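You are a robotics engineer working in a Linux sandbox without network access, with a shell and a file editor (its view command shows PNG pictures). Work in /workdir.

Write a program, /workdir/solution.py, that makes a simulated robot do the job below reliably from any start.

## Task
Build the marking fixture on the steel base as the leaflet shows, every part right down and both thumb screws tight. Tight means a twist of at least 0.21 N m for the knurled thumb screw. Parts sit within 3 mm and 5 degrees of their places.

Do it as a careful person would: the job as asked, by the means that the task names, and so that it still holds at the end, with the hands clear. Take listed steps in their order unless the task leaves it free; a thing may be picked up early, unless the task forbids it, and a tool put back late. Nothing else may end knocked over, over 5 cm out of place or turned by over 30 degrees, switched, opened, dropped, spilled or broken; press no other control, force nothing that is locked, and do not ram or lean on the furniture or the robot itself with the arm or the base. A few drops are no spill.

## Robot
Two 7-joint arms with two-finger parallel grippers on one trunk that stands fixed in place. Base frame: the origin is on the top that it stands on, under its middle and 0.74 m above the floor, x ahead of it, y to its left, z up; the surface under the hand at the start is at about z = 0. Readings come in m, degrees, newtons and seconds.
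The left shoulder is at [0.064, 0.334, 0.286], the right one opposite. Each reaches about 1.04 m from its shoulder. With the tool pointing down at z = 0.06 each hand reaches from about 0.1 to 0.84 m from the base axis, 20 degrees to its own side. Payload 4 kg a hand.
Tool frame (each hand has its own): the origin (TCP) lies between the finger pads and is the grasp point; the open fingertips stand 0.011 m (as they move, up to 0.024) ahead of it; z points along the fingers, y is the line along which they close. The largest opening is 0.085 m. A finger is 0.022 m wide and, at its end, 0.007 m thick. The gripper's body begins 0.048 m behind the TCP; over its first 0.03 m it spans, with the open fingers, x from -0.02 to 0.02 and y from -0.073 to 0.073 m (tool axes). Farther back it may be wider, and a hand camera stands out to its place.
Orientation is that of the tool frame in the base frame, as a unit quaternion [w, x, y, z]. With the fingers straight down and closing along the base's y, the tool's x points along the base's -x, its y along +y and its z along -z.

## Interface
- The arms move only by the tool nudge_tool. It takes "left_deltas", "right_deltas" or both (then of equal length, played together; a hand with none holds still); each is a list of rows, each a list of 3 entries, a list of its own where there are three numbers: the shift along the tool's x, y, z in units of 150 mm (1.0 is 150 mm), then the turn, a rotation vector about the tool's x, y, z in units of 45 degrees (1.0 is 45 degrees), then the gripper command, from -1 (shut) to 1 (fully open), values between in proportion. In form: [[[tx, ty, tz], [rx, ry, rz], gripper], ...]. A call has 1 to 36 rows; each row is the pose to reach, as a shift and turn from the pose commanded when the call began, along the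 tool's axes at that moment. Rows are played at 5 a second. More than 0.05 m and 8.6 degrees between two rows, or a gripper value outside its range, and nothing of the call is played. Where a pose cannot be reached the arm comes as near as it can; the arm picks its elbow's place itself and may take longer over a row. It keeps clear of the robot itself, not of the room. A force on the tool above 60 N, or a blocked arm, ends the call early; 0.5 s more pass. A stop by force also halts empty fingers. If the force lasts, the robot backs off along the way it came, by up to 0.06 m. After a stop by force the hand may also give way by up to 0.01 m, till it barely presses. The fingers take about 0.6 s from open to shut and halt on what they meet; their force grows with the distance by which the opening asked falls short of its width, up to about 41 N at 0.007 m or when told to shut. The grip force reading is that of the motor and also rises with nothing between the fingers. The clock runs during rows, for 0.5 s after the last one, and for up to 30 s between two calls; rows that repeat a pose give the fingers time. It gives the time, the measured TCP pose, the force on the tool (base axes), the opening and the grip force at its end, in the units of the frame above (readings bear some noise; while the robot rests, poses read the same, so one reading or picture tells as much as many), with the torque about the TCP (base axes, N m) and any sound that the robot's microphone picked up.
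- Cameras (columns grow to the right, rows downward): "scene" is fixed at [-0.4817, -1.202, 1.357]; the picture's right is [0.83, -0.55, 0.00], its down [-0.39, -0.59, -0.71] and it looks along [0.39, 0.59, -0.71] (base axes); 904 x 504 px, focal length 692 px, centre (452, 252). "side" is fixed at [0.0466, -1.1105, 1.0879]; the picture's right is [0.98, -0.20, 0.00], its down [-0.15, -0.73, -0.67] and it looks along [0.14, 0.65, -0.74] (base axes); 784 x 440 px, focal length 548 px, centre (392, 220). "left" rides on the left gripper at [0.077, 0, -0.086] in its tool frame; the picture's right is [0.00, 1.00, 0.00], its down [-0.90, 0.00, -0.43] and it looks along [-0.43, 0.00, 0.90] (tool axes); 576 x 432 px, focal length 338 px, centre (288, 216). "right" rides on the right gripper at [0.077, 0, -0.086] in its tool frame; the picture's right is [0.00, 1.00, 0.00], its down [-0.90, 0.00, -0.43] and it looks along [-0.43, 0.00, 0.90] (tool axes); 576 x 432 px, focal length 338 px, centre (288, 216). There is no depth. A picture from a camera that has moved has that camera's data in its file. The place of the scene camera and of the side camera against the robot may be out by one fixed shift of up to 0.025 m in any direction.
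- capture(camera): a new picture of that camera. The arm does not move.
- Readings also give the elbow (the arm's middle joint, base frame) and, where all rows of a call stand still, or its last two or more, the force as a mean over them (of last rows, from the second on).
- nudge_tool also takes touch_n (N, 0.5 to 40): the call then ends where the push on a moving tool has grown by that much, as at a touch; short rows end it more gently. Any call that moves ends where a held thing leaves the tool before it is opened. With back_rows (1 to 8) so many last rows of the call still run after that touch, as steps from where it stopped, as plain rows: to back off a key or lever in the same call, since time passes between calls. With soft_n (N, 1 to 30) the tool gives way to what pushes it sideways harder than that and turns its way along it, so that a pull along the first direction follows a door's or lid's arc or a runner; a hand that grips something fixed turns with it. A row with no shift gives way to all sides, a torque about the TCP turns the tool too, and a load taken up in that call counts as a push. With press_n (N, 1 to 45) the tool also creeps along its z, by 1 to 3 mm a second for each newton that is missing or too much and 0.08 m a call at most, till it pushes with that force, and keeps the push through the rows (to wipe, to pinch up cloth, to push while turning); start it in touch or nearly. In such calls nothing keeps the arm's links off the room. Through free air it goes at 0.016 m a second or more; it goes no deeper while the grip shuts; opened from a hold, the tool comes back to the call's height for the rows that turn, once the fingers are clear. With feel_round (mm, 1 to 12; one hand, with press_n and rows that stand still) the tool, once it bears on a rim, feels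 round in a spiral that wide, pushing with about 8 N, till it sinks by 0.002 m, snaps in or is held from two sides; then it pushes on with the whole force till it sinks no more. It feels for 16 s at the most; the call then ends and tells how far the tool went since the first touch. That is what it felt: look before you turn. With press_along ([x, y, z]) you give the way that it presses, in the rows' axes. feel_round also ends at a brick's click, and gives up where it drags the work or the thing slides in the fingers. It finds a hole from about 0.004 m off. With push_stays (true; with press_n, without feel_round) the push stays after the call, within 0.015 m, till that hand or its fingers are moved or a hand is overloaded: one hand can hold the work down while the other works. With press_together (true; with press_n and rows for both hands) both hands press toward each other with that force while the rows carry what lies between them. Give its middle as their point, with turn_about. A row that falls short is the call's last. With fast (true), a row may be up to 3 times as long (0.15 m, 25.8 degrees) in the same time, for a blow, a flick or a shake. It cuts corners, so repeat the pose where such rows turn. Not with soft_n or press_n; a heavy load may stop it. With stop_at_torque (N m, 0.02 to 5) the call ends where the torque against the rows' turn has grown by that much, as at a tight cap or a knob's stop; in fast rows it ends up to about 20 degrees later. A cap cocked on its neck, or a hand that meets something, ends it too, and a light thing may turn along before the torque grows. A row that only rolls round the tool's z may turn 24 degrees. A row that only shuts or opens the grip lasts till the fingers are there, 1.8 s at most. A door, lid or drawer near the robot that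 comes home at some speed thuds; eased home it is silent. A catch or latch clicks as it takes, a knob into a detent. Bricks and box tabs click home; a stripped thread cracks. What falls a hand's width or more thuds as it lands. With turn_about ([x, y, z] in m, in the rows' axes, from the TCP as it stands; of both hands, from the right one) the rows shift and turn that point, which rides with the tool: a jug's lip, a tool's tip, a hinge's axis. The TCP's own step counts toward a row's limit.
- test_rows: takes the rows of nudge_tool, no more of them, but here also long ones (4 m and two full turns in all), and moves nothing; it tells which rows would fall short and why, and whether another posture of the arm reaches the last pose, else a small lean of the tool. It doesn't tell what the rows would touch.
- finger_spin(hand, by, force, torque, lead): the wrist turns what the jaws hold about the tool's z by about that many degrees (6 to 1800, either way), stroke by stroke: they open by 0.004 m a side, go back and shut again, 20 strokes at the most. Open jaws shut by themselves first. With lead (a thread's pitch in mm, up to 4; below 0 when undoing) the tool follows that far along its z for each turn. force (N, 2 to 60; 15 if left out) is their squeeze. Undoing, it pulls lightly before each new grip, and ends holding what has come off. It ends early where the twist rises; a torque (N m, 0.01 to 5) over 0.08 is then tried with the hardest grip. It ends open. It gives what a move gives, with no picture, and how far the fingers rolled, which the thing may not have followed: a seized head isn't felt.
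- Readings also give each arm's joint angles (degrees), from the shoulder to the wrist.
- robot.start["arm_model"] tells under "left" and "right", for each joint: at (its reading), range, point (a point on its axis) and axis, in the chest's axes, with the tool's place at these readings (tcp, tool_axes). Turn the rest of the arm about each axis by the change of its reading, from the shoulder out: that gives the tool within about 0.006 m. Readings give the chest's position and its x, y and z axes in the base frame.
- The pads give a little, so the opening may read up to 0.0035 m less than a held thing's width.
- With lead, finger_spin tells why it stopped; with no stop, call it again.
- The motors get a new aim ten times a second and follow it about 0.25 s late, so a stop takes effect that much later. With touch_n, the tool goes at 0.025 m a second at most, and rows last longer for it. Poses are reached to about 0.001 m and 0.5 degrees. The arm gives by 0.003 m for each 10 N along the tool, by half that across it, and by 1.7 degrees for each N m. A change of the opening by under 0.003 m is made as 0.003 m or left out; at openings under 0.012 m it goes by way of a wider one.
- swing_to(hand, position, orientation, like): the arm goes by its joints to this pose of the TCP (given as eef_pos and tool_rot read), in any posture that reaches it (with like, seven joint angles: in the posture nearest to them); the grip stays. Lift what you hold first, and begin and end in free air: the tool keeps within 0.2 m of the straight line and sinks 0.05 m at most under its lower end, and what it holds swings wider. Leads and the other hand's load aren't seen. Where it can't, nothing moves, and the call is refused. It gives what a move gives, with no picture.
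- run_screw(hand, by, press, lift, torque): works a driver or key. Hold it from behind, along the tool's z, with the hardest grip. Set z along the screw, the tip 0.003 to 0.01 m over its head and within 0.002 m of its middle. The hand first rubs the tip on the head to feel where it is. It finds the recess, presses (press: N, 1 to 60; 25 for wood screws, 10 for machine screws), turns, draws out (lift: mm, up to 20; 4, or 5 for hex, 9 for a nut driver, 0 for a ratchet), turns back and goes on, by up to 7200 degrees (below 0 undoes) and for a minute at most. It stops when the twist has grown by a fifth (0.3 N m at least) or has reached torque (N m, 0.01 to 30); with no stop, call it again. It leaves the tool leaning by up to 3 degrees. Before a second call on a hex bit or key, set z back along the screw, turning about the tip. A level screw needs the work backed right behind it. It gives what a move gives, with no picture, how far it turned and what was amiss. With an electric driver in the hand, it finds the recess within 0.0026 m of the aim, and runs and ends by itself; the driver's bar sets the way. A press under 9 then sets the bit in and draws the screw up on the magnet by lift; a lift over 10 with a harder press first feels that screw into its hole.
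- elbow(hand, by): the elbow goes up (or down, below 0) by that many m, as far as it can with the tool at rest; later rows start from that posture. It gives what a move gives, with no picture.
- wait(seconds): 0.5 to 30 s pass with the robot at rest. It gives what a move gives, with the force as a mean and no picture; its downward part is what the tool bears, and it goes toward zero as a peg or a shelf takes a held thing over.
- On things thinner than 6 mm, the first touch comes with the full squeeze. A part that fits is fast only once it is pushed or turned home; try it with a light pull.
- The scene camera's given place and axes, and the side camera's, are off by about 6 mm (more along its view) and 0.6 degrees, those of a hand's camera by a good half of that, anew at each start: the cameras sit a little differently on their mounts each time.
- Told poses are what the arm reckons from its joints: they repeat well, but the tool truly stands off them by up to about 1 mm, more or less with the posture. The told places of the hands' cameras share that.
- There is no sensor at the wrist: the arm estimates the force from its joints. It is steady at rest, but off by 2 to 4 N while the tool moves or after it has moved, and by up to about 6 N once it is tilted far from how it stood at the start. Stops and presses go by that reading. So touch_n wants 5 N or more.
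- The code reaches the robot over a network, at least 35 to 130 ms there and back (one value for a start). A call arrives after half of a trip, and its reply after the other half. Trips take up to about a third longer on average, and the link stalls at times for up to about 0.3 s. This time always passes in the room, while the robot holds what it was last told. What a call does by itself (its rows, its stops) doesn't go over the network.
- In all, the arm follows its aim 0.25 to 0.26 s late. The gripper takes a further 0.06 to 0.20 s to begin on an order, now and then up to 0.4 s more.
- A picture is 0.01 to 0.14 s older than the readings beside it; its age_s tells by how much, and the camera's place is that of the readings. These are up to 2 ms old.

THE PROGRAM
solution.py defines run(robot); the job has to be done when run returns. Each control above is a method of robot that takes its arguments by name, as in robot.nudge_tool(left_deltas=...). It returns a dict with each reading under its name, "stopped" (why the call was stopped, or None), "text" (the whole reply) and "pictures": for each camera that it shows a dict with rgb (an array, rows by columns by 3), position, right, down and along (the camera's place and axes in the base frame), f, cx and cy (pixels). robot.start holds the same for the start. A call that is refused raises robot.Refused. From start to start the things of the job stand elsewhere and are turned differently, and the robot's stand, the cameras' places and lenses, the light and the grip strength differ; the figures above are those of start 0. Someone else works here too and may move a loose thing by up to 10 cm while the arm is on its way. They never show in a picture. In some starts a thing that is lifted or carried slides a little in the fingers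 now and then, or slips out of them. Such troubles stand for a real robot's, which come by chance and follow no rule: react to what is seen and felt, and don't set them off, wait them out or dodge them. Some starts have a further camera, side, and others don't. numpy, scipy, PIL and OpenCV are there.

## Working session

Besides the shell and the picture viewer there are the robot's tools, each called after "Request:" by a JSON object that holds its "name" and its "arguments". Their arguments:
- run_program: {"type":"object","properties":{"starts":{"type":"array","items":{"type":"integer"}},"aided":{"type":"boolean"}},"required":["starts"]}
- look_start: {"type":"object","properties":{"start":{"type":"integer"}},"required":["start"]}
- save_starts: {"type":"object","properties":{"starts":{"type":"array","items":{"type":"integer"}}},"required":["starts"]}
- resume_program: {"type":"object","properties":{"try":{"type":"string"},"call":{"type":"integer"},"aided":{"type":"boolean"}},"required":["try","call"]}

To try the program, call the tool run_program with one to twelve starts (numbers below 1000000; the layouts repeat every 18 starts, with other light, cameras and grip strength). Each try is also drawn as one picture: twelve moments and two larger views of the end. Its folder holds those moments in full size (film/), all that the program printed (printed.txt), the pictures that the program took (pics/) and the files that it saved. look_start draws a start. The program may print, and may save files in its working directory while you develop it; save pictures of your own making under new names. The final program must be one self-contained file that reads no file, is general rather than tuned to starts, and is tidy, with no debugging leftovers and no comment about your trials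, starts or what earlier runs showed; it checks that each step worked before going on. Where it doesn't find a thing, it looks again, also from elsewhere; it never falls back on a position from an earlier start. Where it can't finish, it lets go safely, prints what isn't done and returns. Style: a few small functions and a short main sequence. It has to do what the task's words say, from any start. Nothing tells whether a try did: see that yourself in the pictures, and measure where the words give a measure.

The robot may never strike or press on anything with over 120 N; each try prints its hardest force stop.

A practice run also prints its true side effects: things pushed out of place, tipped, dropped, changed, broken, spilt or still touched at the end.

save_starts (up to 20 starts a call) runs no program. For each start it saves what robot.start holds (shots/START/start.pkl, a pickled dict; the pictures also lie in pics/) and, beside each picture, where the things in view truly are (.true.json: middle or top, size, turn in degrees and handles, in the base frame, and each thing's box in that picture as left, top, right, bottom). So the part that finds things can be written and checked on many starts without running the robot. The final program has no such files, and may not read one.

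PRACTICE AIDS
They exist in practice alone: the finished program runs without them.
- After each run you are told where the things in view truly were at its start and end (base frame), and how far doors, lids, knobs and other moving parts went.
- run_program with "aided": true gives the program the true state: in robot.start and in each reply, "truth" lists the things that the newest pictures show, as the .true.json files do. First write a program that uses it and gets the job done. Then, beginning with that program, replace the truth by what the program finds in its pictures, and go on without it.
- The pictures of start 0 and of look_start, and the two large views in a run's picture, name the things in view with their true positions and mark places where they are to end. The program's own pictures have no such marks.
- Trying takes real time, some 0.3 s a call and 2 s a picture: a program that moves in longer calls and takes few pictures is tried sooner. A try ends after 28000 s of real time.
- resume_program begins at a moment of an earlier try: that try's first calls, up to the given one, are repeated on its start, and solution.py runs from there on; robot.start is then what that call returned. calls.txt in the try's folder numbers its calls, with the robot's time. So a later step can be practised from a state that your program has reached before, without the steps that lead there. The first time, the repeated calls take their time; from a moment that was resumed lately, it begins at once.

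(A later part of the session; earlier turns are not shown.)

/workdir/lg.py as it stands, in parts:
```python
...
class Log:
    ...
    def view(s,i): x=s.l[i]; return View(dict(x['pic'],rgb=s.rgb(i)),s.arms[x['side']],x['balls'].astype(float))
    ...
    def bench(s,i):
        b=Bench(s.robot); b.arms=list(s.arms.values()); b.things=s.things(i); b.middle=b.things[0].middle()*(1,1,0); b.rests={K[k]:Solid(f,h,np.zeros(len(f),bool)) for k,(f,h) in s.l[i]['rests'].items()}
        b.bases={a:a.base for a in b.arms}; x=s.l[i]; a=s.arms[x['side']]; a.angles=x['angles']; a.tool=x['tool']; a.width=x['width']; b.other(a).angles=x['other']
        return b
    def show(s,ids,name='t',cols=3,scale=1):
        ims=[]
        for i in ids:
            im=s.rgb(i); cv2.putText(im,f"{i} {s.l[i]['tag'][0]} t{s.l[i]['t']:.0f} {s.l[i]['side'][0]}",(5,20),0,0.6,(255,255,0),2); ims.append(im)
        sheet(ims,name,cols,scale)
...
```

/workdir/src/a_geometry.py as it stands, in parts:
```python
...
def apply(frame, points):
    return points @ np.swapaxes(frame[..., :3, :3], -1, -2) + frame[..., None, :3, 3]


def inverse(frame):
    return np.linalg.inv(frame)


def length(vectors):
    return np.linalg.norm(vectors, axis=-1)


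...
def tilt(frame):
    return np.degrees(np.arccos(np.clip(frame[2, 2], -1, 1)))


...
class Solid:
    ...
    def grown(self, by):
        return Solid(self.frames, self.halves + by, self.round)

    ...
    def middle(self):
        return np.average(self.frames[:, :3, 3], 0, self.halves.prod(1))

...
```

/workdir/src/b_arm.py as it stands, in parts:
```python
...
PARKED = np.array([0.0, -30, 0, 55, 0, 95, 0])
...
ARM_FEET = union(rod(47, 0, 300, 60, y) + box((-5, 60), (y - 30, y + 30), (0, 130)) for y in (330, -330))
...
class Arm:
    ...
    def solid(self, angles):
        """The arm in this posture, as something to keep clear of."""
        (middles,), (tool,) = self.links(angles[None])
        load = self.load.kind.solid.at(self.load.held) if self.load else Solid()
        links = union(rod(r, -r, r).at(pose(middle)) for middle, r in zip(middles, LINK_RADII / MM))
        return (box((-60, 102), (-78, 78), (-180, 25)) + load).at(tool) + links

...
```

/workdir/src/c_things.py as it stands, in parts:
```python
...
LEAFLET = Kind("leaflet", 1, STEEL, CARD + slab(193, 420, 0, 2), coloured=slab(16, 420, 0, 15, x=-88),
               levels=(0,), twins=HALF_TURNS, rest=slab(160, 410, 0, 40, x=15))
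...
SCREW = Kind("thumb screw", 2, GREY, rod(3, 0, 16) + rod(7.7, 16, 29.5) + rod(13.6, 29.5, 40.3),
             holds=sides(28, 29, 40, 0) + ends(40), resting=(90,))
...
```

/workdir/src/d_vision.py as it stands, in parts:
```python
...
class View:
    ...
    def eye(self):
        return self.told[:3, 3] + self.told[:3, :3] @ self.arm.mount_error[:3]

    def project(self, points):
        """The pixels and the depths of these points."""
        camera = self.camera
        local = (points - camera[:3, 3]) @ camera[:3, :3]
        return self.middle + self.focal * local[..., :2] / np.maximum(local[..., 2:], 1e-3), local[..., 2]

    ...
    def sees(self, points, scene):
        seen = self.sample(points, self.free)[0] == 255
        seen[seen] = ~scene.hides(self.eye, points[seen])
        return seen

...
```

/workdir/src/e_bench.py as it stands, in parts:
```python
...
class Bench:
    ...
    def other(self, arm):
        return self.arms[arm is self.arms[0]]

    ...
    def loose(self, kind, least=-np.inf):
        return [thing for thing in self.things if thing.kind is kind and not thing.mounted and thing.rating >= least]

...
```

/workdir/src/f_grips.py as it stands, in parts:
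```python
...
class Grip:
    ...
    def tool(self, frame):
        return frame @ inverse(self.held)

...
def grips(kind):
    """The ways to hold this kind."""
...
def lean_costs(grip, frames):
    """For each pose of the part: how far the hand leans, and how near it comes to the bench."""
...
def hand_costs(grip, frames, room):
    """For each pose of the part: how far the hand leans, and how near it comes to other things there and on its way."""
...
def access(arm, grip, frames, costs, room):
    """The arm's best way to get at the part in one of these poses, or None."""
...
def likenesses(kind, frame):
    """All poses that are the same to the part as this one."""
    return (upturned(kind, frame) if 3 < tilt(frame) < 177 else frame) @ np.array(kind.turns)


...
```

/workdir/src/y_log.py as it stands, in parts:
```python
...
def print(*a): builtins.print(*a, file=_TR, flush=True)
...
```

```bash
cd /workdir && cat src/d_vision.py | sed -n 1,160p
```

```text
# ---------------------------------------------------------------- seeing

FLOORS = (0.016, 0.018, 0.028)  # the tops of the blocks, of the base and of the plate on it


def disc(width):
    return cv2.getStructuringElement(cv2.MORPH_ELLIPSE, (2 * int(width / 2) + 1,) * 2)


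class View:
    """A picture from a hand's camera: its colours, and which of its pixels the robot itself leaves free."""

    def __init__(self, picture, arm, robot_balls):
        self.arm, self.focal = arm, picture["f"]
        self.middle = np.array([picture["cx"], picture["cy"]]) - 0.5
        self.told = pose(picture["position"], rotvec(np.array([picture[k] for k in ("right", "down", "along")]).T))
        self.rgb = cv2.GaussianBlur(picture["rgb"].astype(np.float32), (0, 0), 0.7)
        red, green, blue = np.moveaxis(np.log(self.rgb + 4), -1, 0)
        tint = np.dstack([red - green, blue - green, green])
        is_bench = (tint[..., 0] < -0.12) & (tint[..., 1] < -0.05) & (green > 3.7)
        bench = tint[is_bench & (green > 4)]
        if len(bench) > 5000:
            arm.bench_tint = np.median(bench[bench[:, 0] < np.percentile(bench[:, 0], 20) + 0.07], axis=0)
        tint -= arm.bench_tint
        sheen = cv2.blur(np.dstack([tint[..., :2], np.ones_like(green)]) * is_bench[..., None], (81, 81))
        tint[..., :2] -= sheen[..., :2] / (sheen[..., 2:] + 0.05)
        self.masks = {colour: cv2.inRange(tint, *colour) for colour in COLOURS}
        free = np.full(green.shape, 255, np.uint8)
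        free[-12:] = 0
        for pixel, depth, radius in zip(*self.project(robot_balls[:, :3]), robot_balls[:, 3]):
            if depth > 0.03:
                cv2.circle(free, pixel.astype(int).tolist(), int(self.focal * (1.1 * radius + 2 * MM) / depth), 0, -1)
        self.free = cv2.morphologyEx(free, cv2.MORPH_OPEN, np.ones((25, 25)))
        self.telling = dict.fromkeys(self.masks, self.free)

    @property
    def camera(self):
        return self.told @ pose(self.arm.mount_error[:3], np.degrees(self.arm.mount_error[3:]))

    @property
    def eye(self):
        return self.told[:3, 3] + self.told[:3, :3] @ self.arm.mount_error[:3]

    def project(self, points):
        """The pixels and the depths of these points."""
        camera = self.camera
        local = (points - camera[:3, 3]) @ camera[:3, :3]
        return self.middle + self.focal * local[..., :2] / np.maximum(local[..., 2:], 1e-3), local[..., 2]

    def sample(self, points, *images):
        """Each image's values where these points lie in it; 0 beyond its borders."""
        pixels = self.project(points.reshape(-1, 3))[0].astype(np.float32)
        rows = np.resize(pixels, (len(pixels) // 256 + 1, 256, 2))
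        values = [cv2.remap(image, rows, None, cv2.INTER_LINEAR).reshape(-1, *image.shape[2:]) for image in images]
        return [each[:len(pixels)].reshape(points.shape[:-1] + each.shape[1:]) for each in values]

    def sees(self, points, scene):
        seen = self.sample(points, self.free)[0] == 255
        seen[seen] = ~scene.hides(self.eye, points[seen])
        return seen

    def votes(self, colour, points):
        """For each point: whether its pixel has this colour, and whether it tells anything."""
        has, tells = self.sample(points, self.masks[colour], self.telling[colour])
        return np.stack([np.minimum(has, tells), tells], -1) / np.float32(255)

    def covered(self, solid, grow):
        """The pixels that show this solid, grown by so much."""
        rows, columns = self.free.shape
        pixels = np.dstack(np.meshgrid(np.arange(1.5, columns, 4), np.arange(1.5, rows, 4)))
        rays = np.dstack([(pixels - self.middle) / self.focal, np.ones(pixels.shape[:2])])
        points = apply(self.camera, 3 * rays.reshape(-1, 3))
        hidden = np.array([solid.hides(self.eye, some, grow) for some in np.split(points, 4)], np.uint8)
        return cv2.resize(255 * hidden.reshape(pixels.shape[:2]), (columns, rows), interpolation=cv2.INTER_NEAREST)

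    def ignore(self, pixels, colours=COLOURS):
        self.telling.update({colour: self.telling[colour] & ~pixels for colour in colours})

    def discount(self, ground, known, fixture):
        """Leaves out what is known or off the ground; on the fixture, grey counts only within a new outline."""
        known, pixel = self.covered(known, 4 * MM), length(self.eye - fixture.middle()) / self.focal
        self.ignore(known | ~self.covered(ground, 0))
        self.ignore(self.covered(MAST + ARM_FEET, 3 * MM), (STEEL, GREY))
        shades = np.log(self.rgb[..., 1] + 20)
        sharp = cv2.inRange(cv2.morphologyEx(shades, cv2.MORPH_GRADIENT, disc(3)), 0.09, 9) & self.free & ~known
        middles, ways = fixture.lines(self.eye)
        dashes = np.linspace((-1, -0.9), (0.9, 1), 20)[..., None] * ways[:, None, None]
        pixels, depths = self.project(middles[:, None, None] + dashes)
        cv2.polylines(sharp, pixels[depths.min(-1) > 0.05].astype(np.int32), False, 0, int(4 * MM / pixel) + 4)
        sharp = cv2.morphologyEx(sharp, cv2.MORPH_OPEN, np.ones((2, 2)))
        counts = cv2.morphologyEx(sharp, cv2.MORPH_CLOSE, disc(0.04 / pixel)) | ~self.covered(fixture, 4 * MM)
        self.masks.update({colour: self.masks[colour] & counts for colour in (STEEL, GREY)})


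def coloured_share(colour, points, middles, views, scene):
    """For rows of points, each about one of the middles: how much the views agree that they have this colour."""
    sums = np.zeros(points.shape[:-1] + (2,), np.float32)
    for view in views:
        seen = view.sees(middles, scene)
        sums[seen] += view.votes(colour, points[seen])
    return (sums[..., 0] / (sums[..., 1] + 0.2)) ** 1.5


def probes(kind, frame):
    """Points where the kind shows its colour in this pose, and as many in a band around them."""
    solid, chance = kind.coloured.at(frame), np.random.default_rng(0)
    sizes = solid.halves.prod(1) ** (1 if kind.mirrors else 0.5)
    which = chance.choice(len(sizes), 1500, p=sizes / sizes.sum())
    inner = apply(solid.frames[which], (solid.halves[which] * chance.uniform(-1, 1, (1500, 3)))[:, None])[:, 0]
    inner = inner[solid.distance(inner) < 0]
    if kind.mirrors:
        inner = inner[~solid.hides(10 * UP, inner + 3 * MM * UP, 0)]
    band = 4 * MM + solid.halves.max() / 12
    around = np.resize(inner, (500, 3)) + band * unit(chance.normal(size=(500, 3)) * (1, 1, 0))
    outer = around[~solid.hides(10 * UP, around - 0.1 * UP, band / 3)]
    return np.array([np.resize(inner, (48, 3)), np.resize(outer, (48, 3))])


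def sweep(kind, stances, places, views, scene):
    """For each stance at each place: how well the kind's colour fills its shape and ends there."""
    scores = []
    for stance in stances:
        points = probes(kind, stance)
        middles = points[0].mean(0) + places
        inside, around = coloured_share(kind.colour, points + places[:, None, None], middles, views, scene).mean(-1).T
        scores.append(inside - around)
    return np.array(scores)


def match(thing, view, scene, reach):
    """Looks for edges in the view within reach of the thing's own.

    Gives the points in view, the way across each, how far off an edge shows, how strongly, and a pixel's size."""
    points, ways = (thing.kind.solid + thing.kind.marks).at(thing.frame).edges(view.eye)
    across = np.cross(unit(points - view.eye), ways)
    seen = view.sees(points, scene + thing.solid()) & (length(across) > 0.15)
    points, across = points[seen], unit(across[seen])
    pixel = length(thing.frame[:3, 3] - view.eye) / view.focal
    count = int(4 * max(reach / pixel, 1.5)) + 3
    steps = np.arange(-count, count + 1) * pixel / 4
    samples = points[:, None] + steps[:, None] * across[:, None]
    rgb, mask, free = view.sample(samples, view.rgb, view.masks[thing.kind.colour], view.free)
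    colours = np.dstack([rgb, 0.1 * mask])
    slopes = length(colours[:, 6:] - colours[:, :-6]) / (15 + 0.1 * colours.mean((1, 2)))[:, None]
    peaks = np.minimum(slopes[:, 1:-1], 1) * (slopes[:, 1:-1] >= np.maximum(slopes[:, 2:], slopes[:, :-2]))
    best = (np.sqrt(peaks) * (1 - 0.6 * (steps[4:-4] / steps[-4]) ** 2)).argmax(1)
    strength, free = peaks[np.arange(len(best)), best], free.min(1) == 255
    return points[free], across[free], steps[4:-4][best][free], strength[free], pixel


def motion(points, across, frame):
    """How far each point moves across its edge for small shifts along the frame's axes and turns about them."""
    return np.hstack([across @ frame[:3, :3], np.cross(points - frame[:3, 3], across) @ frame[:3, :3]])


def fit(thing, views, scene, slack, reach=5 * MM, calibrate=None):
    """Moves the thing till its edges lie on those in the views, and tells which share of them does.

    Slack is how far it may be off along x, y and z (mm) and about them (degrees).
    With an arm to calibrate, the way that its camera is mounted is fitted too."""
```

```bash
cd /workdir && cat src/d_vision.py | sed -n 183,312p; cat lg.py; cat mkr.py; cat t_flip.py; cat t_rand.py
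```

```text
def leanings(kind, tilts, stride, lift=0.0):
    """Poses of a part that rests over the origin, leaning by these angles to all sides."""
    poses = []
    for lean in tilts:
        count = 1 + int((np.sin(np.radians(lean)) if kind.is_round else 1) * 359 / stride)
        for heading in np.arange(count) * 360 / count:
            frame = turn(z=heading) @ turn(y=lean)
            poses.append(shift(*-kind.coloured.at(frame).middle()[:2], lift - kind.solid.at(frame).lowest()) @ frame)
    return poses


def grid(middle, reach, stride, scene=Solid()):
    """Places about the middle, on the bench or on the flat things of the scene."""
    lows, highs = middle[:2] - np.array(reach), middle[:2] + np.array(reach) + stride / 2
    xs, ys = (np.arange(low, high, stride) for low, high in zip(lows, highs))
    flat = np.dstack(np.meshgrid(xs, ys, [0.0])).reshape(-1, 3)
    heights = np.max([height * (scene.distance(flat + (height - MM) * UP) < 0) for height in FLOORS], 0)
    return flat + heights[:, None] * UP


def colour_match(thing, views, scene):
    """The share of the thing's outline that has its colour in the views, less that share just beside it."""
    (inner, outer), sums = probes(thing.kind, thing.frame), np.zeros((2, 2))
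    for view in views:
        for total, points in zip(sums, (inner, outer[~thing.solid().hides(view.eye, 2 * outer - view.eye, MM)])):
            total += view.votes(thing.kind.colour, points[view.sees(points, scene)]).sum(0)
    return sums[0, 0] / (sums[0, 1] + 10) - sums[1, 0] / (sums[1, 1] + 5)


def upturned(kind, frame):
    """The same pose, with a round part's x axis in the upright plane through its own axis."""
    return frame @ turn(z=np.degrees(np.arctan2(frame[2, 1], frame[2, 0]))) if kind.is_round else frame


def straighten(thing):
    """Takes the thing to stand or lie straight if it nearly does, and tells whether it does."""
    axes = upturned(thing.kind, thing.frame)[:3, :3].T
    top = max([*axes, *-axes], key=lambda axis: axis[2])
    lean = np.cross(top, UP)
    radius = length(thing.kind.solid.edges()[0] - thing.kind.solid.middle()).max()
    is_straight = length(lean) < max(2.5 * MM / radius, 0.04)
    if is_straight:
        thing.frame = turned_about(thing.middle(), np.degrees(lean)) @ thing.frame
    return is_straight


def settle(thing, scene):
    """Lets the thing rest on what is under it, unless it stands in a hole."""
    gap = min(thing.solid().lowest(), scene.distance(thing.solid().edges()[0]).min())
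    if gap > -4.5 * MM:
        thing.frame = shift(z=-gap) @ thing.frame
    return gap > -4.5 * MM


def rate(thing, views, scene):
    """Fits the thing, and rates it by its edges, its colour and how likely its pose is."""
    kind, is_straight = thing.kind, True
    if not kind.is_round:
        support = fit(thing, views, scene, (30, 30, 3, 0.1, 0.1, 10), reach=3 * MM + kind.size / 12)
    if kind.holds:
        fit(thing, views, scene, (5, 5, 3, 10, 10, 10))
        is_straight = straighten(thing)
        sink = 0.05 if not kind.levels and settle(thing, scene) else 3
        lean = 0.1 if is_straight else 2
        support = fit(thing, views, scene, (5, 5, sink, lean, lean, 10), reach=4 * MM)
    core = (thing.solid().edges()[0] + thing.middle()) / 2
    buried = (scene.distance(core[core[:, 2] > thing.middle()[2]]) < -MM).mean()
    sunk = max(0, -thing.solid().lowest() / MM - 2) / 20
    is_toppled = kind not in (SCREW, PLATE) and min(tilt(thing.frame @ each) for each in kind.turns) > 60
    odd = 0.05 * (not is_straight) + 0.05 * is_toppled + 0.08 * (len(views) < 2)
    colour = colour_match(thing, views, scene)
    thing.dbg = (round(float(support), 2), round(float(colour), 2), round(float(buried + sunk), 2))  # DEV
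    thing.rating = (support + colour) / 2 - buried - sunk - odd
    return thing.rating


def witnesses(thing, views, scene, share):
    """The nearest few views that show at least this share of the thing."""
    points = probes(thing.kind, thing.frame)[0]
    views = [view for view in views if view.sees(points, scene).mean() > share]
    return sorted(views, key=lambda view: length(view.eye - points.mean(0)))[:5]


def confirm(thing, views, scene):
    """How well the views show the thing where it is thought to be."""
    trial, views = Thing(thing.kind, thing.frame), witnesses(thing, views, scene, 0.3)
    if not views:
        return 0
    return (fit(trial, views, scene, (2, 2, 1, 1, 1, 1), reach=3 * MM) + colour_match(trial, views, scene)) / 2


def twins(kind, frame):
    middle = kind.coloured.middle()
    return [frame @ turned_about(middle, rotvec(twin)) for twin in kind.twins]


def guesses(kind, frame, views, scene):
    """The poses that a match of the kind's colour at about this pose may stand for."""
    if not kind.is_round:
        slides = kind.size * np.array([0, 0.2, -0.2] if kind.levels else [0])
        return [twin @ shift(y=slide) for twin in twins(kind, frame) for slide in slides]
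    places, chosen = grid(kind.coloured.at(frame).middle(), 9 * MM, 3 * MM, scene), []
    for stances in [leanings(kind, [lean], 20) for lean in range(0, 181, 30)] + [leanings(kind, [0], 30, -0.012)]:
        scores = sweep(kind, stances, places, views, scene)
        best = np.argsort(-scores.max(1))
        for index in [best[0], *[i for i in best if stances[i][:3, 2] @ stances[best[0]][:3, 2] < 0.8][:1]]:
            chosen.append(pose(places[scores[index].argmax()]) @ stances[index])
    return chosen


def identify(kind, frame, views, scene):
    """The thing that a match of its colour at about this pose most likely stands for."""
    def best(frames, count):
        return sorted((Thing(kind, each) for each in frames), key=lambda thing: -rate(thing, views, scene))[:count]

    views = witnesses(Thing(kind, frame), views, scene, 0.3)
    if not views:
        return Thing(kind, frame, 0)
    things = best(guesses(kind, frame, views, scene), 4)
    if things[0].rating > 0.3 and kind.holds:
        things = best([thing.frame for thing in things], 1)
        things = best(twins(kind, things[0].frame), 1)
    return things[0]


def likely_places(kind, stances, places, views, scene):
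    """Those of the places where the kind's colour shows at the height that it would have in one of the stances."""
    heights = np.unique([probes(kind, stance)[0][:, 2].mean().round(3) for stance in stances[::len(stances) // 5]])
    points = places[:, None] + heights[:, None] * UP
    points = points[np.any([view.votes(kind.colour, points)[..., 0].any(1) for view in views], 0)]
from dv import *
import glob,json,io
from PIL import Image
K={k.name:k for k in (BASE,)+LARGE+SMALL}
NAME={PLATE:'blue nest',SHIELD:'orange',DOWEL:'dowel',SCREW:'knurled',SPIGOT:'round sp',PIN:'brass',POST:'grooved',SCREW_BLOCK:'screw block',SPIGOT_BLOCK:'spigot block',LEAFLET:'fixture'}
def centre(t):
    s=t.kind.solid; lo=(s.frames[:,2,3]-s.halves[:,2]).min(); hi=(s.frames[:,2,3]+s.halves[:,2]).max()
    return (t.frame@[0,0,(lo+hi)/2,1])[:3]
class Log:
    def __init__(s,run):
        s.dir=(glob.glob(f'/workdir/runs/{run}')+glob.glob(f'/workdir/runs/{run}*'))[0]; s.l=pickle.load(open(s.dir+'/log.pkl','rb'))
        s.files=[f for f in sorted(glob.glob(s.dir+'/pics/*.png'),key=lambda f:int(f.split('/')[-1].split('_')[0])) if not f.split('/')[-1].startswith('000')]
        r=R(); r.start=s.l[0].get('start') or pickle.load(open(f"/workdir/data/survey{int(s.dir.split('start')[1])%18}.pkl",'rb'))['start']; s.robot=r
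        s.arms={}
        for side in('left','right'):
            a=s.arms[side]=Arm(r,side); last=[x for x in s.l if x['side']==side][-1]; a.mount_error=last['mount']; a.base=last['base']
    def rgb(s,i):
        f=f'{s.dir}/view{i%len(s.l)}.png'
        return np.array(Image.open(f if glob.glob(f) else s.files[i]).convert('RGB'))
    def view(s,i): x=s.l[i]; return View(dict(x['pic'],rgb=s.rgb(i)),s.arms[x['side']],x['balls'].astype(float))
    def things(s,i): return [Thing(K[n],f,r,m) for n,f,r,m in s.l[i]['things']]
    def bench(s,i):
        b=Bench(s.robot); b.arms=list(s.arms.values()); b.things=s.things(i); b.middle=b.things[0].middle()*(1,1,0); b.rests={K[k]:Solid(f,h,np.zeros(len(f),bool)) for k,(f,h) in s.l[i]['rests'].items()}
        b.bases={a:a.base for a in b.arms}; x=s.l[i]; a=s.arms[x['side']]; a.angles=x['angles']; a.tool=x['tool']; a.width=x['width']; b.other(a).angles=x['other']
        return b
    def show(s,ids,name='t',cols=3,scale=1):
        ims=[]
        for i in ids:
            im=s.rgb(i); cv2.putText(im,f"{i} {s.l[i]['tag'][0]} t{s.l[i]['t']:.0f} {s.l[i]['side'][0]}",(5,20),0,0.6,(255,255,0),2); ims.append(im)
        sheet(ims,name,cols,scale)
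    def groups(s,tag='close_up'):
        out=[]
        for i,x in enumerate(s.l):
            if tag in x['tag']:
                if out and out[-1][-1]==i-1 and len(out[-1])<3: out[-1].append(i)
                else: out.append([i])
        return out
if __name__=='__main__': Log(sys.argv[1]).show(list(map(int,sys.argv[2:])),scale=0.7)
"""mkr.py RUN VIEW snippet.py : dev solution with the bench's state at that view embedded; snippet defines go(bench)"""
import sys,pickle,glob,base64,subprocess
d=glob.glob(f'runs/{sys.argv[1]}*')[0]; l=pickle.load(open(d+'/log.pkl','rb')); i=int(sys.argv[2]); i%=len(l)
st=l[0].get('start') or pickle.load(open(f"data/survey{int(d.split('start')[1])%18}.pkl",'rb'))['start']
last={s:[x for x in l[:i+1] if x['side']==s][-1] for s in('left','right')}
state=dict(model=st['arm_model'],chest=st['chest position'],things=l[i]['things'],rests=l[i]['rests'],mount={s:x['mount'] for s,x in last.items()},base={s:x['base'] for s,x in last.items()})
subprocess.run('./mk.sh')
open('solution.py','a').write(f'''
import base64
_S=pickle.loads(base64.b64decode({base64.b64encode(pickle.dumps(state))!r}))
def _run(robot):
    robot.start.update(robot.wait(seconds=0.5)); robot.start['arm_model']=_S['model']; robot.start['chest position']=_S['chest']
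    K={{k.name:k for k in (BASE,)+LARGE+SMALL}}
    b=Bench(robot); b.things=[Thing(K[n],f,r,m) for n,f,r,m in _S['things']]; b.middle=b.things[0].middle()*(1,1,0)
    b.rests={{K[k]:Solid(f,h,np.zeros(len(f),bool)) for k,(f,h) in _S['rests'].items()}}
    for a in b.arms: a.mount_error=_S['mount'][a.side]; b.bases[a]=_S['base'][a.side]; a.opening=a.width
    go(b)
'''+open(sys.argv[3]).read())
from lg import *
import multiprocessing as mp
def go(run):
    L=Log(run); out=[]
    for g in L.groups():
        if g[-1]>=len(L.files) or len(g)<2: continue
        b=L.bench(g[0]); P=[t for t in b.loose(PLATE)]
        tr=[y for y in L.l[g[-1]]['truth'] if y['name'].startswith('blue nest')]
        if not P or not tr: continue
        views=[L.view(i) for i in g]
        if np.mean([length(v.project(np.array(tr[0]['centre'])[None])[0][0]-v.middle) for v in views])>25: continue
        t0=time.time(); sc=b.scene(*P); f=find(PLATE,1,views,sc,b.middle[:2]+(0.08,0),(0.415,0.59))
        if not f: out.append((run,g[0],'none')); continue
        rs=[rate(Thing(PLATE,w),views,sc) for w in twins(PLATE,f[0].frame)]
        out.append((run,g[0],tr[0].get('tilt'),round(tilt(f[0].frame)),round(f[0].rating,2),np.round(rs,2),round(rs[0]-max(rs[1:]),3),round(time.time()-t0,1)))
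    return out
runs=[d.split('/')[-1] for d in sorted(glob.glob('/workdir/runs/*')) if d.split('/')[-1][:3] in sys.argv[1].split(',')]
with mp.Pool(2) as P: R=sum(P.map(go,runs,1),[])
R=[r for r in R if r[0]!='039_start78' or r[1]<50]
print(len(R))
for r in sorted(R,key=lambda r:r[6] if len(r)>3 else -1)[:14]: print(r)
for r in R:
    if len(r)>3 and (r[2]>60 or r[3]>60): print('FLIP',r)
"""random dropped poses through the planner"""
from t_plan import *
rng=np.random.default_rng(int(sys.argv[1]))
import os; ONLY=os.environ.get('ONLY','').split()
def sample(b,part):
    room=b.room(part)+ARM_FEET; k=part.kind
    while True:
        lean=rng.choice({DOWEL:[90],PIN:[90,90,90,180],SCREW:[90,90,180],SPIGOT:[180,30,30],POST:[90]}[k])
        rot=turn(z=rng.uniform(0,360))@turn(y=lean)@turn(z=rng.choice([0,90,180,270])); xy=b.middle[:2]+rng.uniform(-1,1,2)*(0.16,0.3)
        p=grid(xy,0,1,room)[0]; s=k.solid.at(rot); f=pose(p-s.middle()*(1,1,0))@shift(z=-s.lowest()+2e-4)@rot
        pts=k.solid.at(f).edges()[0]
        if room.distance(pts).min()<0: continue
        if k.is_round and lean==90 and rng.random()<0.6:
            way=np.cross(f[:3,2],UP)*MM
            for n in range(120):
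                if room.distance(pts+way*(n+1)).min()<0: return pose(way*n)@f
                if grid(xy+way[:2]*(n+1),0,1,room)[0][2]<p[2]: break
            continue
        return f
for L in map(int,sys.argv[2:]):
  b,base=mkbench(L)
  for i,step in enumerate(STEPS):
    if not b.loose(step.kind): continue
    part=b.loose(step.kind)[0]; seat=step.seat(base.frame)
    if step.kind in SMALL:
        part.frame=f0=sample(b,part); s=f'L{L} {i} {step.kind.name[-6:]} {((part.middle()-b.middle)/MM).round()} t{tilt(part.frame):.0f} h{np.degrees(np.arctan2(f0[1,2],f0[0,2])):.0f}'; t0=time.time()
        ds=sorted((round(t.solid().distance(part.solid().edges()[0]).min()/MM),t.kind.name[-6:]) for t in b.things if t is not part); s+=str([d for d in ds if d[0]<45][:3])+f" feet{(ARM_FEET+MAST).distance(part.middle())/MM:.0f}"
        if ONLY and f'{L}.{i}' not in ONLY: part.frame=seat@shift(z=-0.006*(step.kind is SCREW)); part.mounted=True; continue
        try:
          for k in range(7):
            p,ok=choose_move(b,part,seat)
            if not p.arm: m,o=dragging_move(b,part); part.frame=pose(o)@part.frame; s+=f' DRAG{(o/MM).round()[:2]}'; continue
            s+=f' {p.cost:.1f}'+'e'*int(p.grip.width>0.029 and part.kind is not SPIGOT)
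            if ok: break
            part.frame=p.place.frame; s+=f">t{tilt(part.frame):.0f}"
          else: s+=' LOOP'
        except Trouble: s+=' NONE'
        print(s,f'{time.time()-t0:.0f}s',flush=True)
    part.frame=seat@shift(z=-0.006*(step.kind is SCREW)); part.mounted=True
```

```bash
cd /workdir && cat > t_foot.py <<'EOF'
from lg import *
L=Log('056_start145'); b=L.bench(69); part=b.loose(SCREW)[0]; print(part.middle(),tilt(part.frame))
room=b.room(part); frames=likenesses(SCREW,part.frame)
for grow in (0.011,0.006,0.0):
    near=(room+ARM_FEET.grown(grow)).near(frames[0,:3,3],0.35); ok=[]
    for g in grips(SCREW):
        if lean_costs(g,frames).min()<np.inf:
            c=hand_costs(g,frames,near)
            if c.min()<np.inf: ok.append((g.cost+c.min(),g,c))
    print('grow',grow,len(ok),'of',len(grips(SCREW)))
    for tot,g,c in sorted(ok,key=lambda x:x[0])[:6]:
        t=g.tool(frames[c.argmin()]); a=[access(arm,g,frames,c,room+b.other(arm).solid(PARKED)) for arm in b.arms]
        print('  ',round(tot,2),g.width,round(g.cost,2),'lean',round(180-tilt(t)),[x and round(x.cost,2) for x in a])
EOF
python t_foot.py
cat > t_leafview.py <<'EOF'
from lg import *
L=Log('056_start81'); p=np.array([[0.715,-0.286,0.009]]); b=L.bench(60); leaf=b.loose(LEAFLET)[0]; print(apply(inverse(leaf.frame),p))
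ids=[]
for i in range(40,len(L.l)):
    try: v=L.view(i)
    except Exception: continue
    if v.sees(p,leaf.solid())[0]: ids.append((length(v.eye-p[0]),i,v.project(p)[0][0].round(),v.eye.round(2)))
for x in sorted(ids,key=lambda x:x[0]): print(x)
L.show([x[1] for x in sorted(ids,key=lambda x:x[0])[:6]],'t',3,0.9)
EOF
python t_leafview.py; cat sheet.py
```

```text
[ 0.1245 -0.3378  0.0101] 179.984543525866
grow 0.011 0 of 1867
grow 0.006 0 of 1867
grow 0.0 7 of 1867
   2.36 0.028 1.73 lean 30 [None, None]
   2.47 0.028 1.74 lean 45 [None, None]
   2.48 0.028 1.34 lean 60 [None, np.float64(1.33)]
   2.51 0.028 1.16 lean 60 [None, np.float64(1.54)]
   2.63 0.028 1.62 lean 60 [None, np.float64(1.2)]
   2.63 0.028 2.14 lean 30 [None, None]
[[ 0.0819 -0.178   0.0064]]
(np.float64(0.34065639464038705), 40, array([ 38., 192.]), array([ 0.6 , -0.53,  0.22]))
(np.float64(0.3757453934618323), 41, array([338., 394.]), array([ 0.47, -0.47,  0.22]))
(np.float64(0.42488348728582676), 170, array([459., 127.]), array([ 0.42, -0.37,  0.31]))
(np.float64(0.43855189518533205), 109, array([124., 176.]), array([ 0.65, -0.55,  0.36]))
(np.float64(0.458673698846521), 48, array([165.,  72.]), array([ 0.54, -0.37,  0.42]))
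(np.float64(0.46539606839434905), 215, array([  1., 246.]), array([ 0.71, -0.64,  0.31]))
(np.float64(0.48167831653141485), 70, array([127., 161.]), array([ 0.47, -0.45,  0.39]))
(np.float64(0.6360164159520887), 51, array([147.,  19.]), array([ 0.25, -0.39,  0.42]))
(np.float64(0.6850442288697689), 49, array([ 10., 233.]), array([ 0.23, -0.53,  0.42]))
import numpy as np, cv2
from PIL import Image
def sheet(ims,name,cols=3,scale=1):
    ims=[cv2.resize(np.ascontiguousarray(i),None,fx=scale,fy=scale,interpolation=cv2.INTER_CUBIC if scale>1 else cv2.INTER_AREA) if scale!=1 else i for i in ims]
    h=max(i.shape[0] for i in ims); w=max(i.shape[1] for i in ims)
    rows=-(-len(ims)//cols); out=np.zeros((rows*h,cols*w,3),np.uint8)
    for k,i in enumerate(ims):
        if i.ndim==2: i=np.dstack([i]*3)
        out[k//cols*h:k//cols*h+i.shape[0],k%cols*w:k%cols*w+i.shape[1]]=i
    Image.fromarray(out).save('/workdir/v/'+name+'.png')
```

```bash
cd /workdir && ls && ls src old && wc -l src/*.py && cat mk.sh
```

```text
body.py
cmpq.py
col1.py
crops.py
data
dev_list.py
dv.py
ed.py
kin0.py
lg.py
lib0.py
meas1.py
mk.sh
mkfinal.py
mkr.py
mkx.py
old
pics
runs
sheet.py
shots
show_survey.py
showlog.py
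solution.py
src
start0
t_base.py
t_bench.py
t_block.py
t_case.py
t_close.py
t_conf.py
t_dbg.py
t_empty.py
t_find.py
t_flip.py
t_foot.py
t_held.py
t_leaf.py
t_leafview.py
t_mask.py
t_mast.py
t_mem.py
t_moved.py
t_mv.py
t_odd.py
t_one.py
t_ortho.py
t_over.py
t_pass.py
t_ph.py
t_plan.py
t_plan2.py
t_post.py
t_post2.py
t_post3.py
t_rand.py
t_route.py
t_seat.py
t_seat2.py
t_see.py
t_start.py
t_start2.py
t_starts_get.py
t_stat.py
t_stat2.py
t_sw.py
t_tint.py
t_tint2.py
t_why.py
t_x.py
tf.sh
tp.sh
tq.sh
tr.sh
util0.py
v
variants.py
x1.py
x10.py
x11.py
x2.py
x3.py
x4.py
x5.py
x6.py
x7.py
x8.py
x9.py
old:
solution_049.py
src_022
src_026
src_0416
src_0605
src_0715
src_0800
src_v1
src_v2

src:
a_geometry.py
b_arm.py
c_things.py
d_vision.py
e_bench.py
f_grips.py
g_skills.py
x_dev.py
x_survey.py
y_log.py
z_drop.py
z_looks.py
   170 src/a_geometry.py
   245 src/b_arm.py
   132 src/c_things.py
   363 src/d_vision.py
   219 src/e_bench.py
   271 src/f_grips.py
   283 src/g_skills.py
    52 src/x_dev.py
    33 src/x_survey.py
   111 src/y_log.py
     8 src/z_drop.py
    27 src/z_looks.py
  1914 total
#!/bin/sh
# mk.sh [final]
cd /workdir
if [ "$1" = final ]; then python mkfinal.py
else for f in src/[a-g]_*.py src/y_log.py $1; do cat $f; echo; done > solution.py; fi
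python -c "import ast;ast.parse(open('solution.py').read())" && wc -l solution.py
```

```bash
cd /workdir && cat src/f_grips.py
```

```text
# ---------------------------------------------------------------- choosing a grip

SPARE = 0.012  # how much wider than a part the fingers open
BACK = 0.07    # how far before a part the hand halts
LOFT = 0.115   # how high the hand and its load travel at least
PITCHES = (0, 5, 10, 15, 22, 30, 45, 60, 75, 90, 120, 135, 150, 180)  # the hand's lean against the part's axis
DEPTHS = (-5, -3, -1.3, 1, 4, 6.5, 9, 14)                             # how far the fingertips reach past it (mm)


@dataclass(eq=False)
class Grip:
    """A way to hold a part: its width between the fingers, its pose in the tool's frame, and how slight the hold is."""
    kind: Kind
    width: float
    held: np.ndarray
    cost: float = 0.0

    def tool(self, frame):
        return frame @ inverse(self.held)

    def balls(self):
        """The shut hand and the part in it."""
        outline = self.kind.solid.edges()[0]
        return np.vstack([hand_balls(self.width), np.pad(apply(self.held, outline[::3]), ((0, 0), (0, 1)))])


@dataclass(eq=False)
class Access:
    """How an arm gets at a part: the part's pose, and the postures over it with the open and with the loaded hand."""
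    cost: float
    frame: np.ndarray
    empty: np.ndarray
    loaded: np.ndarray


@dataclass(eq=False)
class Move:
    cost: float = np.inf
    arm: Arm = None
    grip: Grip = None
    pick: Access = None
    place: Access = None


@functools.cache
def grips(kind):
    """The ways to hold this kind."""
    found = {}
    for (width, low, high, axes), pitch, way, beyond in itertools.product(kind.holds, PITCHES, (1, -1), DEPTHS):
        faces, hand = np.arange(low + 0.5, high)[:, None] * MM * UP, hand_balls(width * MM)
        heights = range(low - 8 * (pitch > 90), high + 6 * (pitch < 90), 2 + (high - low) // 15)
        for height, aside in itertools.product(heights, (0, 14, -14) if kind is PLATE else (0,)):
            tips = shift(z=height * MM) @ DOWN @ turn(y=way * pitch) @ shift(z=beyond * MM)
            x, _, z = apply(inverse(tips), faces).T / MM
            contact = np.clip(np.min([11 - abs(x), -z, 37 + z], 0) / 3, 0, 1).sum()
            tool = axes @ shift(x=aside * MM) @ tips @ shift(z=-fingertip(width * MM))
            if contact > 3.5 and clearance(hand[hand[:, 3] > 0], tool, kind.solid) > 0:
                cost = 8 / contact + abs(beyond - 7) / 200 + abs(aside) / 25 + tilt(axes) / 90
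                found[tuple((tool / MM).round().flat)] = Grip(kind, width * MM, inverse(tool), cost)
    return list(found.values())


def lofted(tools, balls):
    """These tool poses, raised till the balls are above all that stands loose on the bench."""
    raised = tools.copy()
    raised[..., 2, 3] += np.maximum(LOFT - (apply(tools, balls[:, :3])[..., 2] - balls[:, 3]).min(-1), 0)
    return raised


@functools.cache
def hand_room(opening):
    """The hand's balls, grown the more the farther they lie from the fingers."""
    balls = hand_balls(opening)
    return balls + np.outer(0.05 * np.maximum(-balls[:, 2], 0) + 0.008 * (balls[:, 3] > 0.015), (0, 0, 0, 1))


def crowding(gaps, ample):
    return np.maximum(1 - gaps / ample, 0) ** 2


def lean_costs(grip, frames):
    """For each pose of the part: how far the hand leans, and how near it comes to the bench."""
    heights, balls = grip.tool(frames)[:, 2], hand_room(grip.width)
    leans = np.degrees(np.arccos(np.clip(-heights[:, 2], -1, 1)))
    gaps = heights[:, 3] + (heights[:, :3] @ balls[:, :3].T - balls[:, 3]).min(1)
    costs = leans / 200 + (leans / 100) ** 2 + crowding(gaps, 4 * MM) / 2
    return np.where((gaps > 1.2 * MM) & (leans < 80), costs, np.inf)


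def hand_costs(grip, frames, room):
    """For each pose of the part: how far the hand leans, and how near it comes to other things there and on its way."""
    tools, shut, wide = grip.tool(frames), hand_room(grip.width), hand_room(grip.width + SPARE)
    leans, gaps = lean_costs(grip, frames), np.zeros(len(tools))
    fits = np.nonzero(leans < np.inf)[0]
    for balls in (shut[::7], shut, wide):
        fits = fits[clearance(balls, tools[fits], room) > 1.2 * MM]
    if len(fits):
        stages = ((0.008, 0), (0.025, 0), (0.045, 0), (BACK, 0), (BACK, 0.03))
        coming = np.array([shift(z=up) @ tools[fits] @ shift(z=-back) for back, up in stages])
        going = np.array([shift(z=up) @ tools[fits] for up in (0.008, 0.03, 0.06, 0.1)])
        gaps[fits] = np.minimum(clearance(wide, coming, room).min(0), clearance(shut, going, room).min(0))
    return np.where(gaps > 2 * MM, leans + crowding(gaps, 9 * MM), np.inf)


def access(arm, grip, frames, costs, room):
    """The arm's best way to get at the part in one of these poses, or None."""
    tried = np.argsort(costs + CHANCE.uniform(0, 0.05, len(costs)))[:min(30, np.isfinite(costs).sum())]
    which, angles = arm.postures(grip.tool(frames[tried]))
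    if not len(which):
        return None
    frames, costs, wide = frames[tried[which]], costs[tried[which]], hand_balls(grip.width + SPARE)
    tools = grip.tool(frames)
    hovers = tools @ shift(z=-BACK)
    ends = [arm.solve(goals, angles, 8) for goals in (lofted(hovers, wide), lofted(tools, grip.balls()), hovers)]
    postures = [angles] + [posture for posture, _ in ends]
    body = wide[wide[:, 3] > 0.015]
    gaps = np.min([arm.gaps(posture, room + TOP, body) for posture in postures], 0)
    slack = np.min([arm.slack(posture) for posture in postures], 0)
    shunned = sum(crowding(length(posture[:, None] - arm.dead_ends), 150).sum(1) for posture in postures[:3])
    costs = (costs + crowding(gaps[:, :2].min(1), 0.05) + crowding(slack, 12) + (angles[:, 2] / 200) ** 2 + shunned / 2
             + np.maximum(-arm.sign * tools[:, 1, 3], 0) + CHANCE.uniform(0, 0.05, len(which)))
    is_reached = np.all([reached for _, reached in ends], 0)
    costs[(gaps[:, :3].min(1) < 0.012) | (slack < 3) | ~is_reached] = np.inf
    best = costs.argmin()
    return Access(costs[best], frames[best], ends[0][0][best], ends[1][0][best]) if costs[best] < np.inf else None


def likenesses(kind, frame):
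    """All poses that are the same to the part as this one."""
    return (upturned(kind, frame) if 3 < tilt(frame) < 177 else frame) @ np.array(kind.turns)


def plan_move(bench, part, starts, goals, limit=np.inf):
    """The best way to take the part from one of these poses to one of those, if one costs less than the limit."""
    room, best, tries = bench.room(part), Move(limit), collections.Counter()
    rooms = {arm: room + bench.other(arm).solid(PARKED) for arm in bench.arms}
    ends = [np.concatenate([likenesses(part.kind, frame) for frame in frames]) for frames in (starts, goals)]
    nearby = [(room + ARM_FEET.grown(0.011)).near(frames[0, :3, 3], 0.35) for frames in ends]
    least = {grip: grip.cost + sum(lean_costs(grip, frames).min() for frames in ends) for grip in grips(part.kind)}
    for grip in sorted(least, key=least.get):
        bound, costs, slant = least[grip] + 0.2, [], tuple(grip.held[:3, :3].round(2).flat)
        for frames, things in zip(ends, nearby):
            if bound < best.cost and tries[slant] < 6:
                costs.append(hand_costs(grip, frames, things))
                bound += costs[-1].min() - lean_costs(grip, frames).min()
        if bound < best.cost and costs:
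            tries[slant] += 1
            for arm in bench.arms:
                pick = access(arm, grip, ends[0], costs[0], rooms[arm])
                place = pick and access(arm, grip, ends[1], costs[1], rooms[arm])
                if place and grip.cost + pick.cost + place.cost < best.cost:
                    best = Move(grip.cost + pick.cost + place.cost, arm, grip, pick, place)
    return best if best.arm else Move()


def free_poses(bench, part):
    """Sets of poses in which the part can rest in the open to be taken again, the most upright first."""
    places = grid(bench.middle[:2] + (0.15, 0), (0.2, 0.48), 0.02)
    space = (bench.room(part) + ARM_FEET).distance(places + 5 * MM * UP)
    reach = np.minimum(*(length(places - arm.pivots[0] * (1, 1, 0)) for arm in bench.arms))
    merits = (np.minimum(space, 0.12) - 0.5 * np.maximum(abs(reach - 0.42) - 0.1, 0)
              - 0.05 * length(places - part.middle()))
    as_it_lies = shift(*-part.middle()[:2], -part.solid().lowest()) @ part.frame
    stances = [leanings(part.kind, [lean], 45) for lean in part.kind.resting] + [np.array(SPINS[::3]) @ as_it_lies]
    return [pose(places[merits.argmax()]) @ np.array(poses) for poses in stances]


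def choose_move(bench, part, seat):
    """The move that takes the part to its seat or, where that is awkward, to a handier pose first; and which it is.

    A chain of moves counts as much as its worst move, and a little more for each further one."""
    best = direct = plan_move(bench, part, [part.frame], [seat])
    if direct.cost <= 2.4 or part.kind not in SMALL:
        return direct, True
    least, worst, further, handy = direct.cost + (direct.grip.cost if direct.arm else 0), 0, 1, []
    for poses in free_poses(bench, part):
        onward = plan_move(bench, part, poses, handy or [seat], least - further)
        if onward.arm:
            worst = max(worst, onward.cost)
            for goals, more in (([onward.pick.frame], further), (poses, further + 1)):
                if worst + more < least and (aside := plan_move(bench, part, [part.frame], goals, least - more)).arm:
                    best, least = aside, max(aside.cost, worst) + more
            further, handy = further + 1, [*handy, *poses]
    return best, best is direct


def can_carry(bench, move):
    """Whether there is a way for the loaded hand; if not, the arm will shun the posture that it was to end in."""
    room = bench.airspace(move.arm, PARKED)
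    is_clear = route(move.arm, move.pick.loaded, move.place.loaded, room, move.grip.balls()) is not None
    if not is_clear:
        print("  CANNOT CARRY", move.pick.loaded.round(), move.place.loaded.round())  # DEV
        move.arm.shun(move.place.loaded)
    return is_clear


def either_arm(bench, grip, frames, costs, room):
    """The best move of either arm that takes this grip on a thing in one of these poses, and leaves it there."""
    ways = {arm: access(arm, grip, frames, costs, room + bench.other(arm).solid(PARKED)) for arm in bench.arms}
    if not any(ways.values()):
        raise Trouble(f"there is no room for the hand at the {grip.kind.name}")
    return min((Move(way.cost, arm, grip, way) for arm, way in ways.items() if way), key=lambda move: move.cost)


def dragging_move(bench, part):
    """How to set the shut fingers on top of the part, and the shift that takes it into the open."""
    room, outline = bench.room(part), part.solid().edges()[0]
    shifts = np.array(SPINS)[:, :3, 0] * 0.04
    gaps = (room + ARM_FEET).distance(outline + np.linspace(shifts / 8, shifts, 8)[..., None, :])
    space = (room + ARM_FEET).distance(part.middle() + shifts[:, None] + np.array([0.02, 0.06])[:, None] * UP).sum(1)
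    out = shifts[(space + np.minimum(gaps, 0.03).mean((0, 2)) + 10 * np.minimum(gaps.min((0, 2)), 0)).argmax()]
    top = outline[outline[:, 2] > outline[:, 2].max() - MM].mean(0)
    tips = [turn(), shift(x=6 * MM)] + [turn(y=lean) @ shift(x=-10 * MM) for lean in (8, 20, 35, 50)]
    frames = np.array([pose(top) @ spin @ tip @ half for tip in tips for spin in SPINS for half in HALF_TURNS])
    grip = tips_grip(part.kind, 0, DOWN)
    costs = hand_costs(grip, frames, room) + hand_costs(grip, pose(out) @ frames, room)
    return either_arm(bench, grip, frames, costs + 30 * length(frames[:, :3, 3] - top), room), out


def tips_grip(kind, width, tips):
    """The grip that has the fingertips in this pose on the part."""
    return Grip(kind, width, shift(z=fingertip(width)) @ inverse(tips))


def double_grips(kind, sign):
    """Grips for a giving and a taking hand at once, the part's poses between the two, and the cost.

    Sign is the giver's side."""
    if kind is SHIELD:
        for side, aside, beyond in itertools.product((1, -1), (0.035, 0.01, 0.06, -0.015), (8, 3, 0.6)):
            across = pose((-beyond * MM, -side * aside, OPEN / 2), (0, -90, 0)) @ turn(z=-90 * side)
            above = shift(y=side * (0.07 - aside), z=0.06) @ DOWN @ turn(z=90 * side)
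            meeting = pose((0.3, 0, 0.3), (45 * sign, 0, 0)) @ turn(z=90 * sign)
            cost = 10 * abs(aside - 0.03) - beyond / 10
            yield tips_grip(kind, OPEN, across), tips_grip(kind, 4 * MM, above), meeting, cost
    if kind is PLATE:
        for aside, first, second, roll in itertools.product((0.015, -0.015), (90, 270), (90, 270), (0, 90, 180, 270)):
            below = shift(y=aside, z=7.5 * MM) @ turn(z=first)
            above = shift(y=-aside, z=2.5 * MM) @ DOWN @ turn(z=second)
            meeting = pose((0.42, 0, 0.42), (90 * sign, 0, 0)) @ turn(z=roll)
            yield tips_grip(kind, 0.058, below), tips_grip(kind, 0.058, above), meeting, 0


def passing_moves(bench, part, seat):
    """For a flat part with its wrong side up: how one hand lifts it and the other takes it on to its seat; or None."""
    def way(arm, grip, frame):
        frames = likenesses(part.kind, frame)
        return access(arm, grip, frames, hand_costs(grip, frames, room), room)

    room, pairs = bench.room(part), []
    for giver, taker in itertools.permutations(bench.arms):
        for first, second, meeting, cost in double_grips(part.kind, giver.sign):
            meeting = shift(y=bench.middle[1] / 2) @ meeting[None]
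            give, take = (access(*hand, meeting, np.zeros(1), room) for hand in ((giver, first), (taker, second)))
            ways = [way(giver, first, part.frame), give, take, way(taker, second, seat)]
            if all(ways):
                cost += sum(each.cost for each in ways)
                pairs.append((Move(cost, giver, first, *ways[:2]), Move(cost, taker, second, *ways[2:])))
    return min(pairs, key=lambda pair: pair[0].cost, default=None)


def spinning_move(bench, screw):
    """How to hold the screw for spinning: from straight above or, beside an arm's foot, leaning away from that."""
    away = min(((screw.frame[:3, 3] - arm.pivots[0]) * (1, 1, 0) for arm in bench.arms), key=length)
    is_cramped = length(away) < 0.17
    grip = tips_grip(SCREW, 0.028, shift(z=0.034) @ DOWN @ turn(y=-7 * is_cramped) @ shift(z=7 * MM))
    frames, room = likenesses(SCREW, screw.frame), bench.room(screw)
    costs = hand_costs(grip, frames, room) + is_cramped * 10 * (1 - grip.tool(frames)[:, :3, 0] @ unit(away))
    if costs.max() == np.inf:
        raise Trouble("there is no room to spin the screw")
    return either_arm(bench, grip, frames, costs, room)
```

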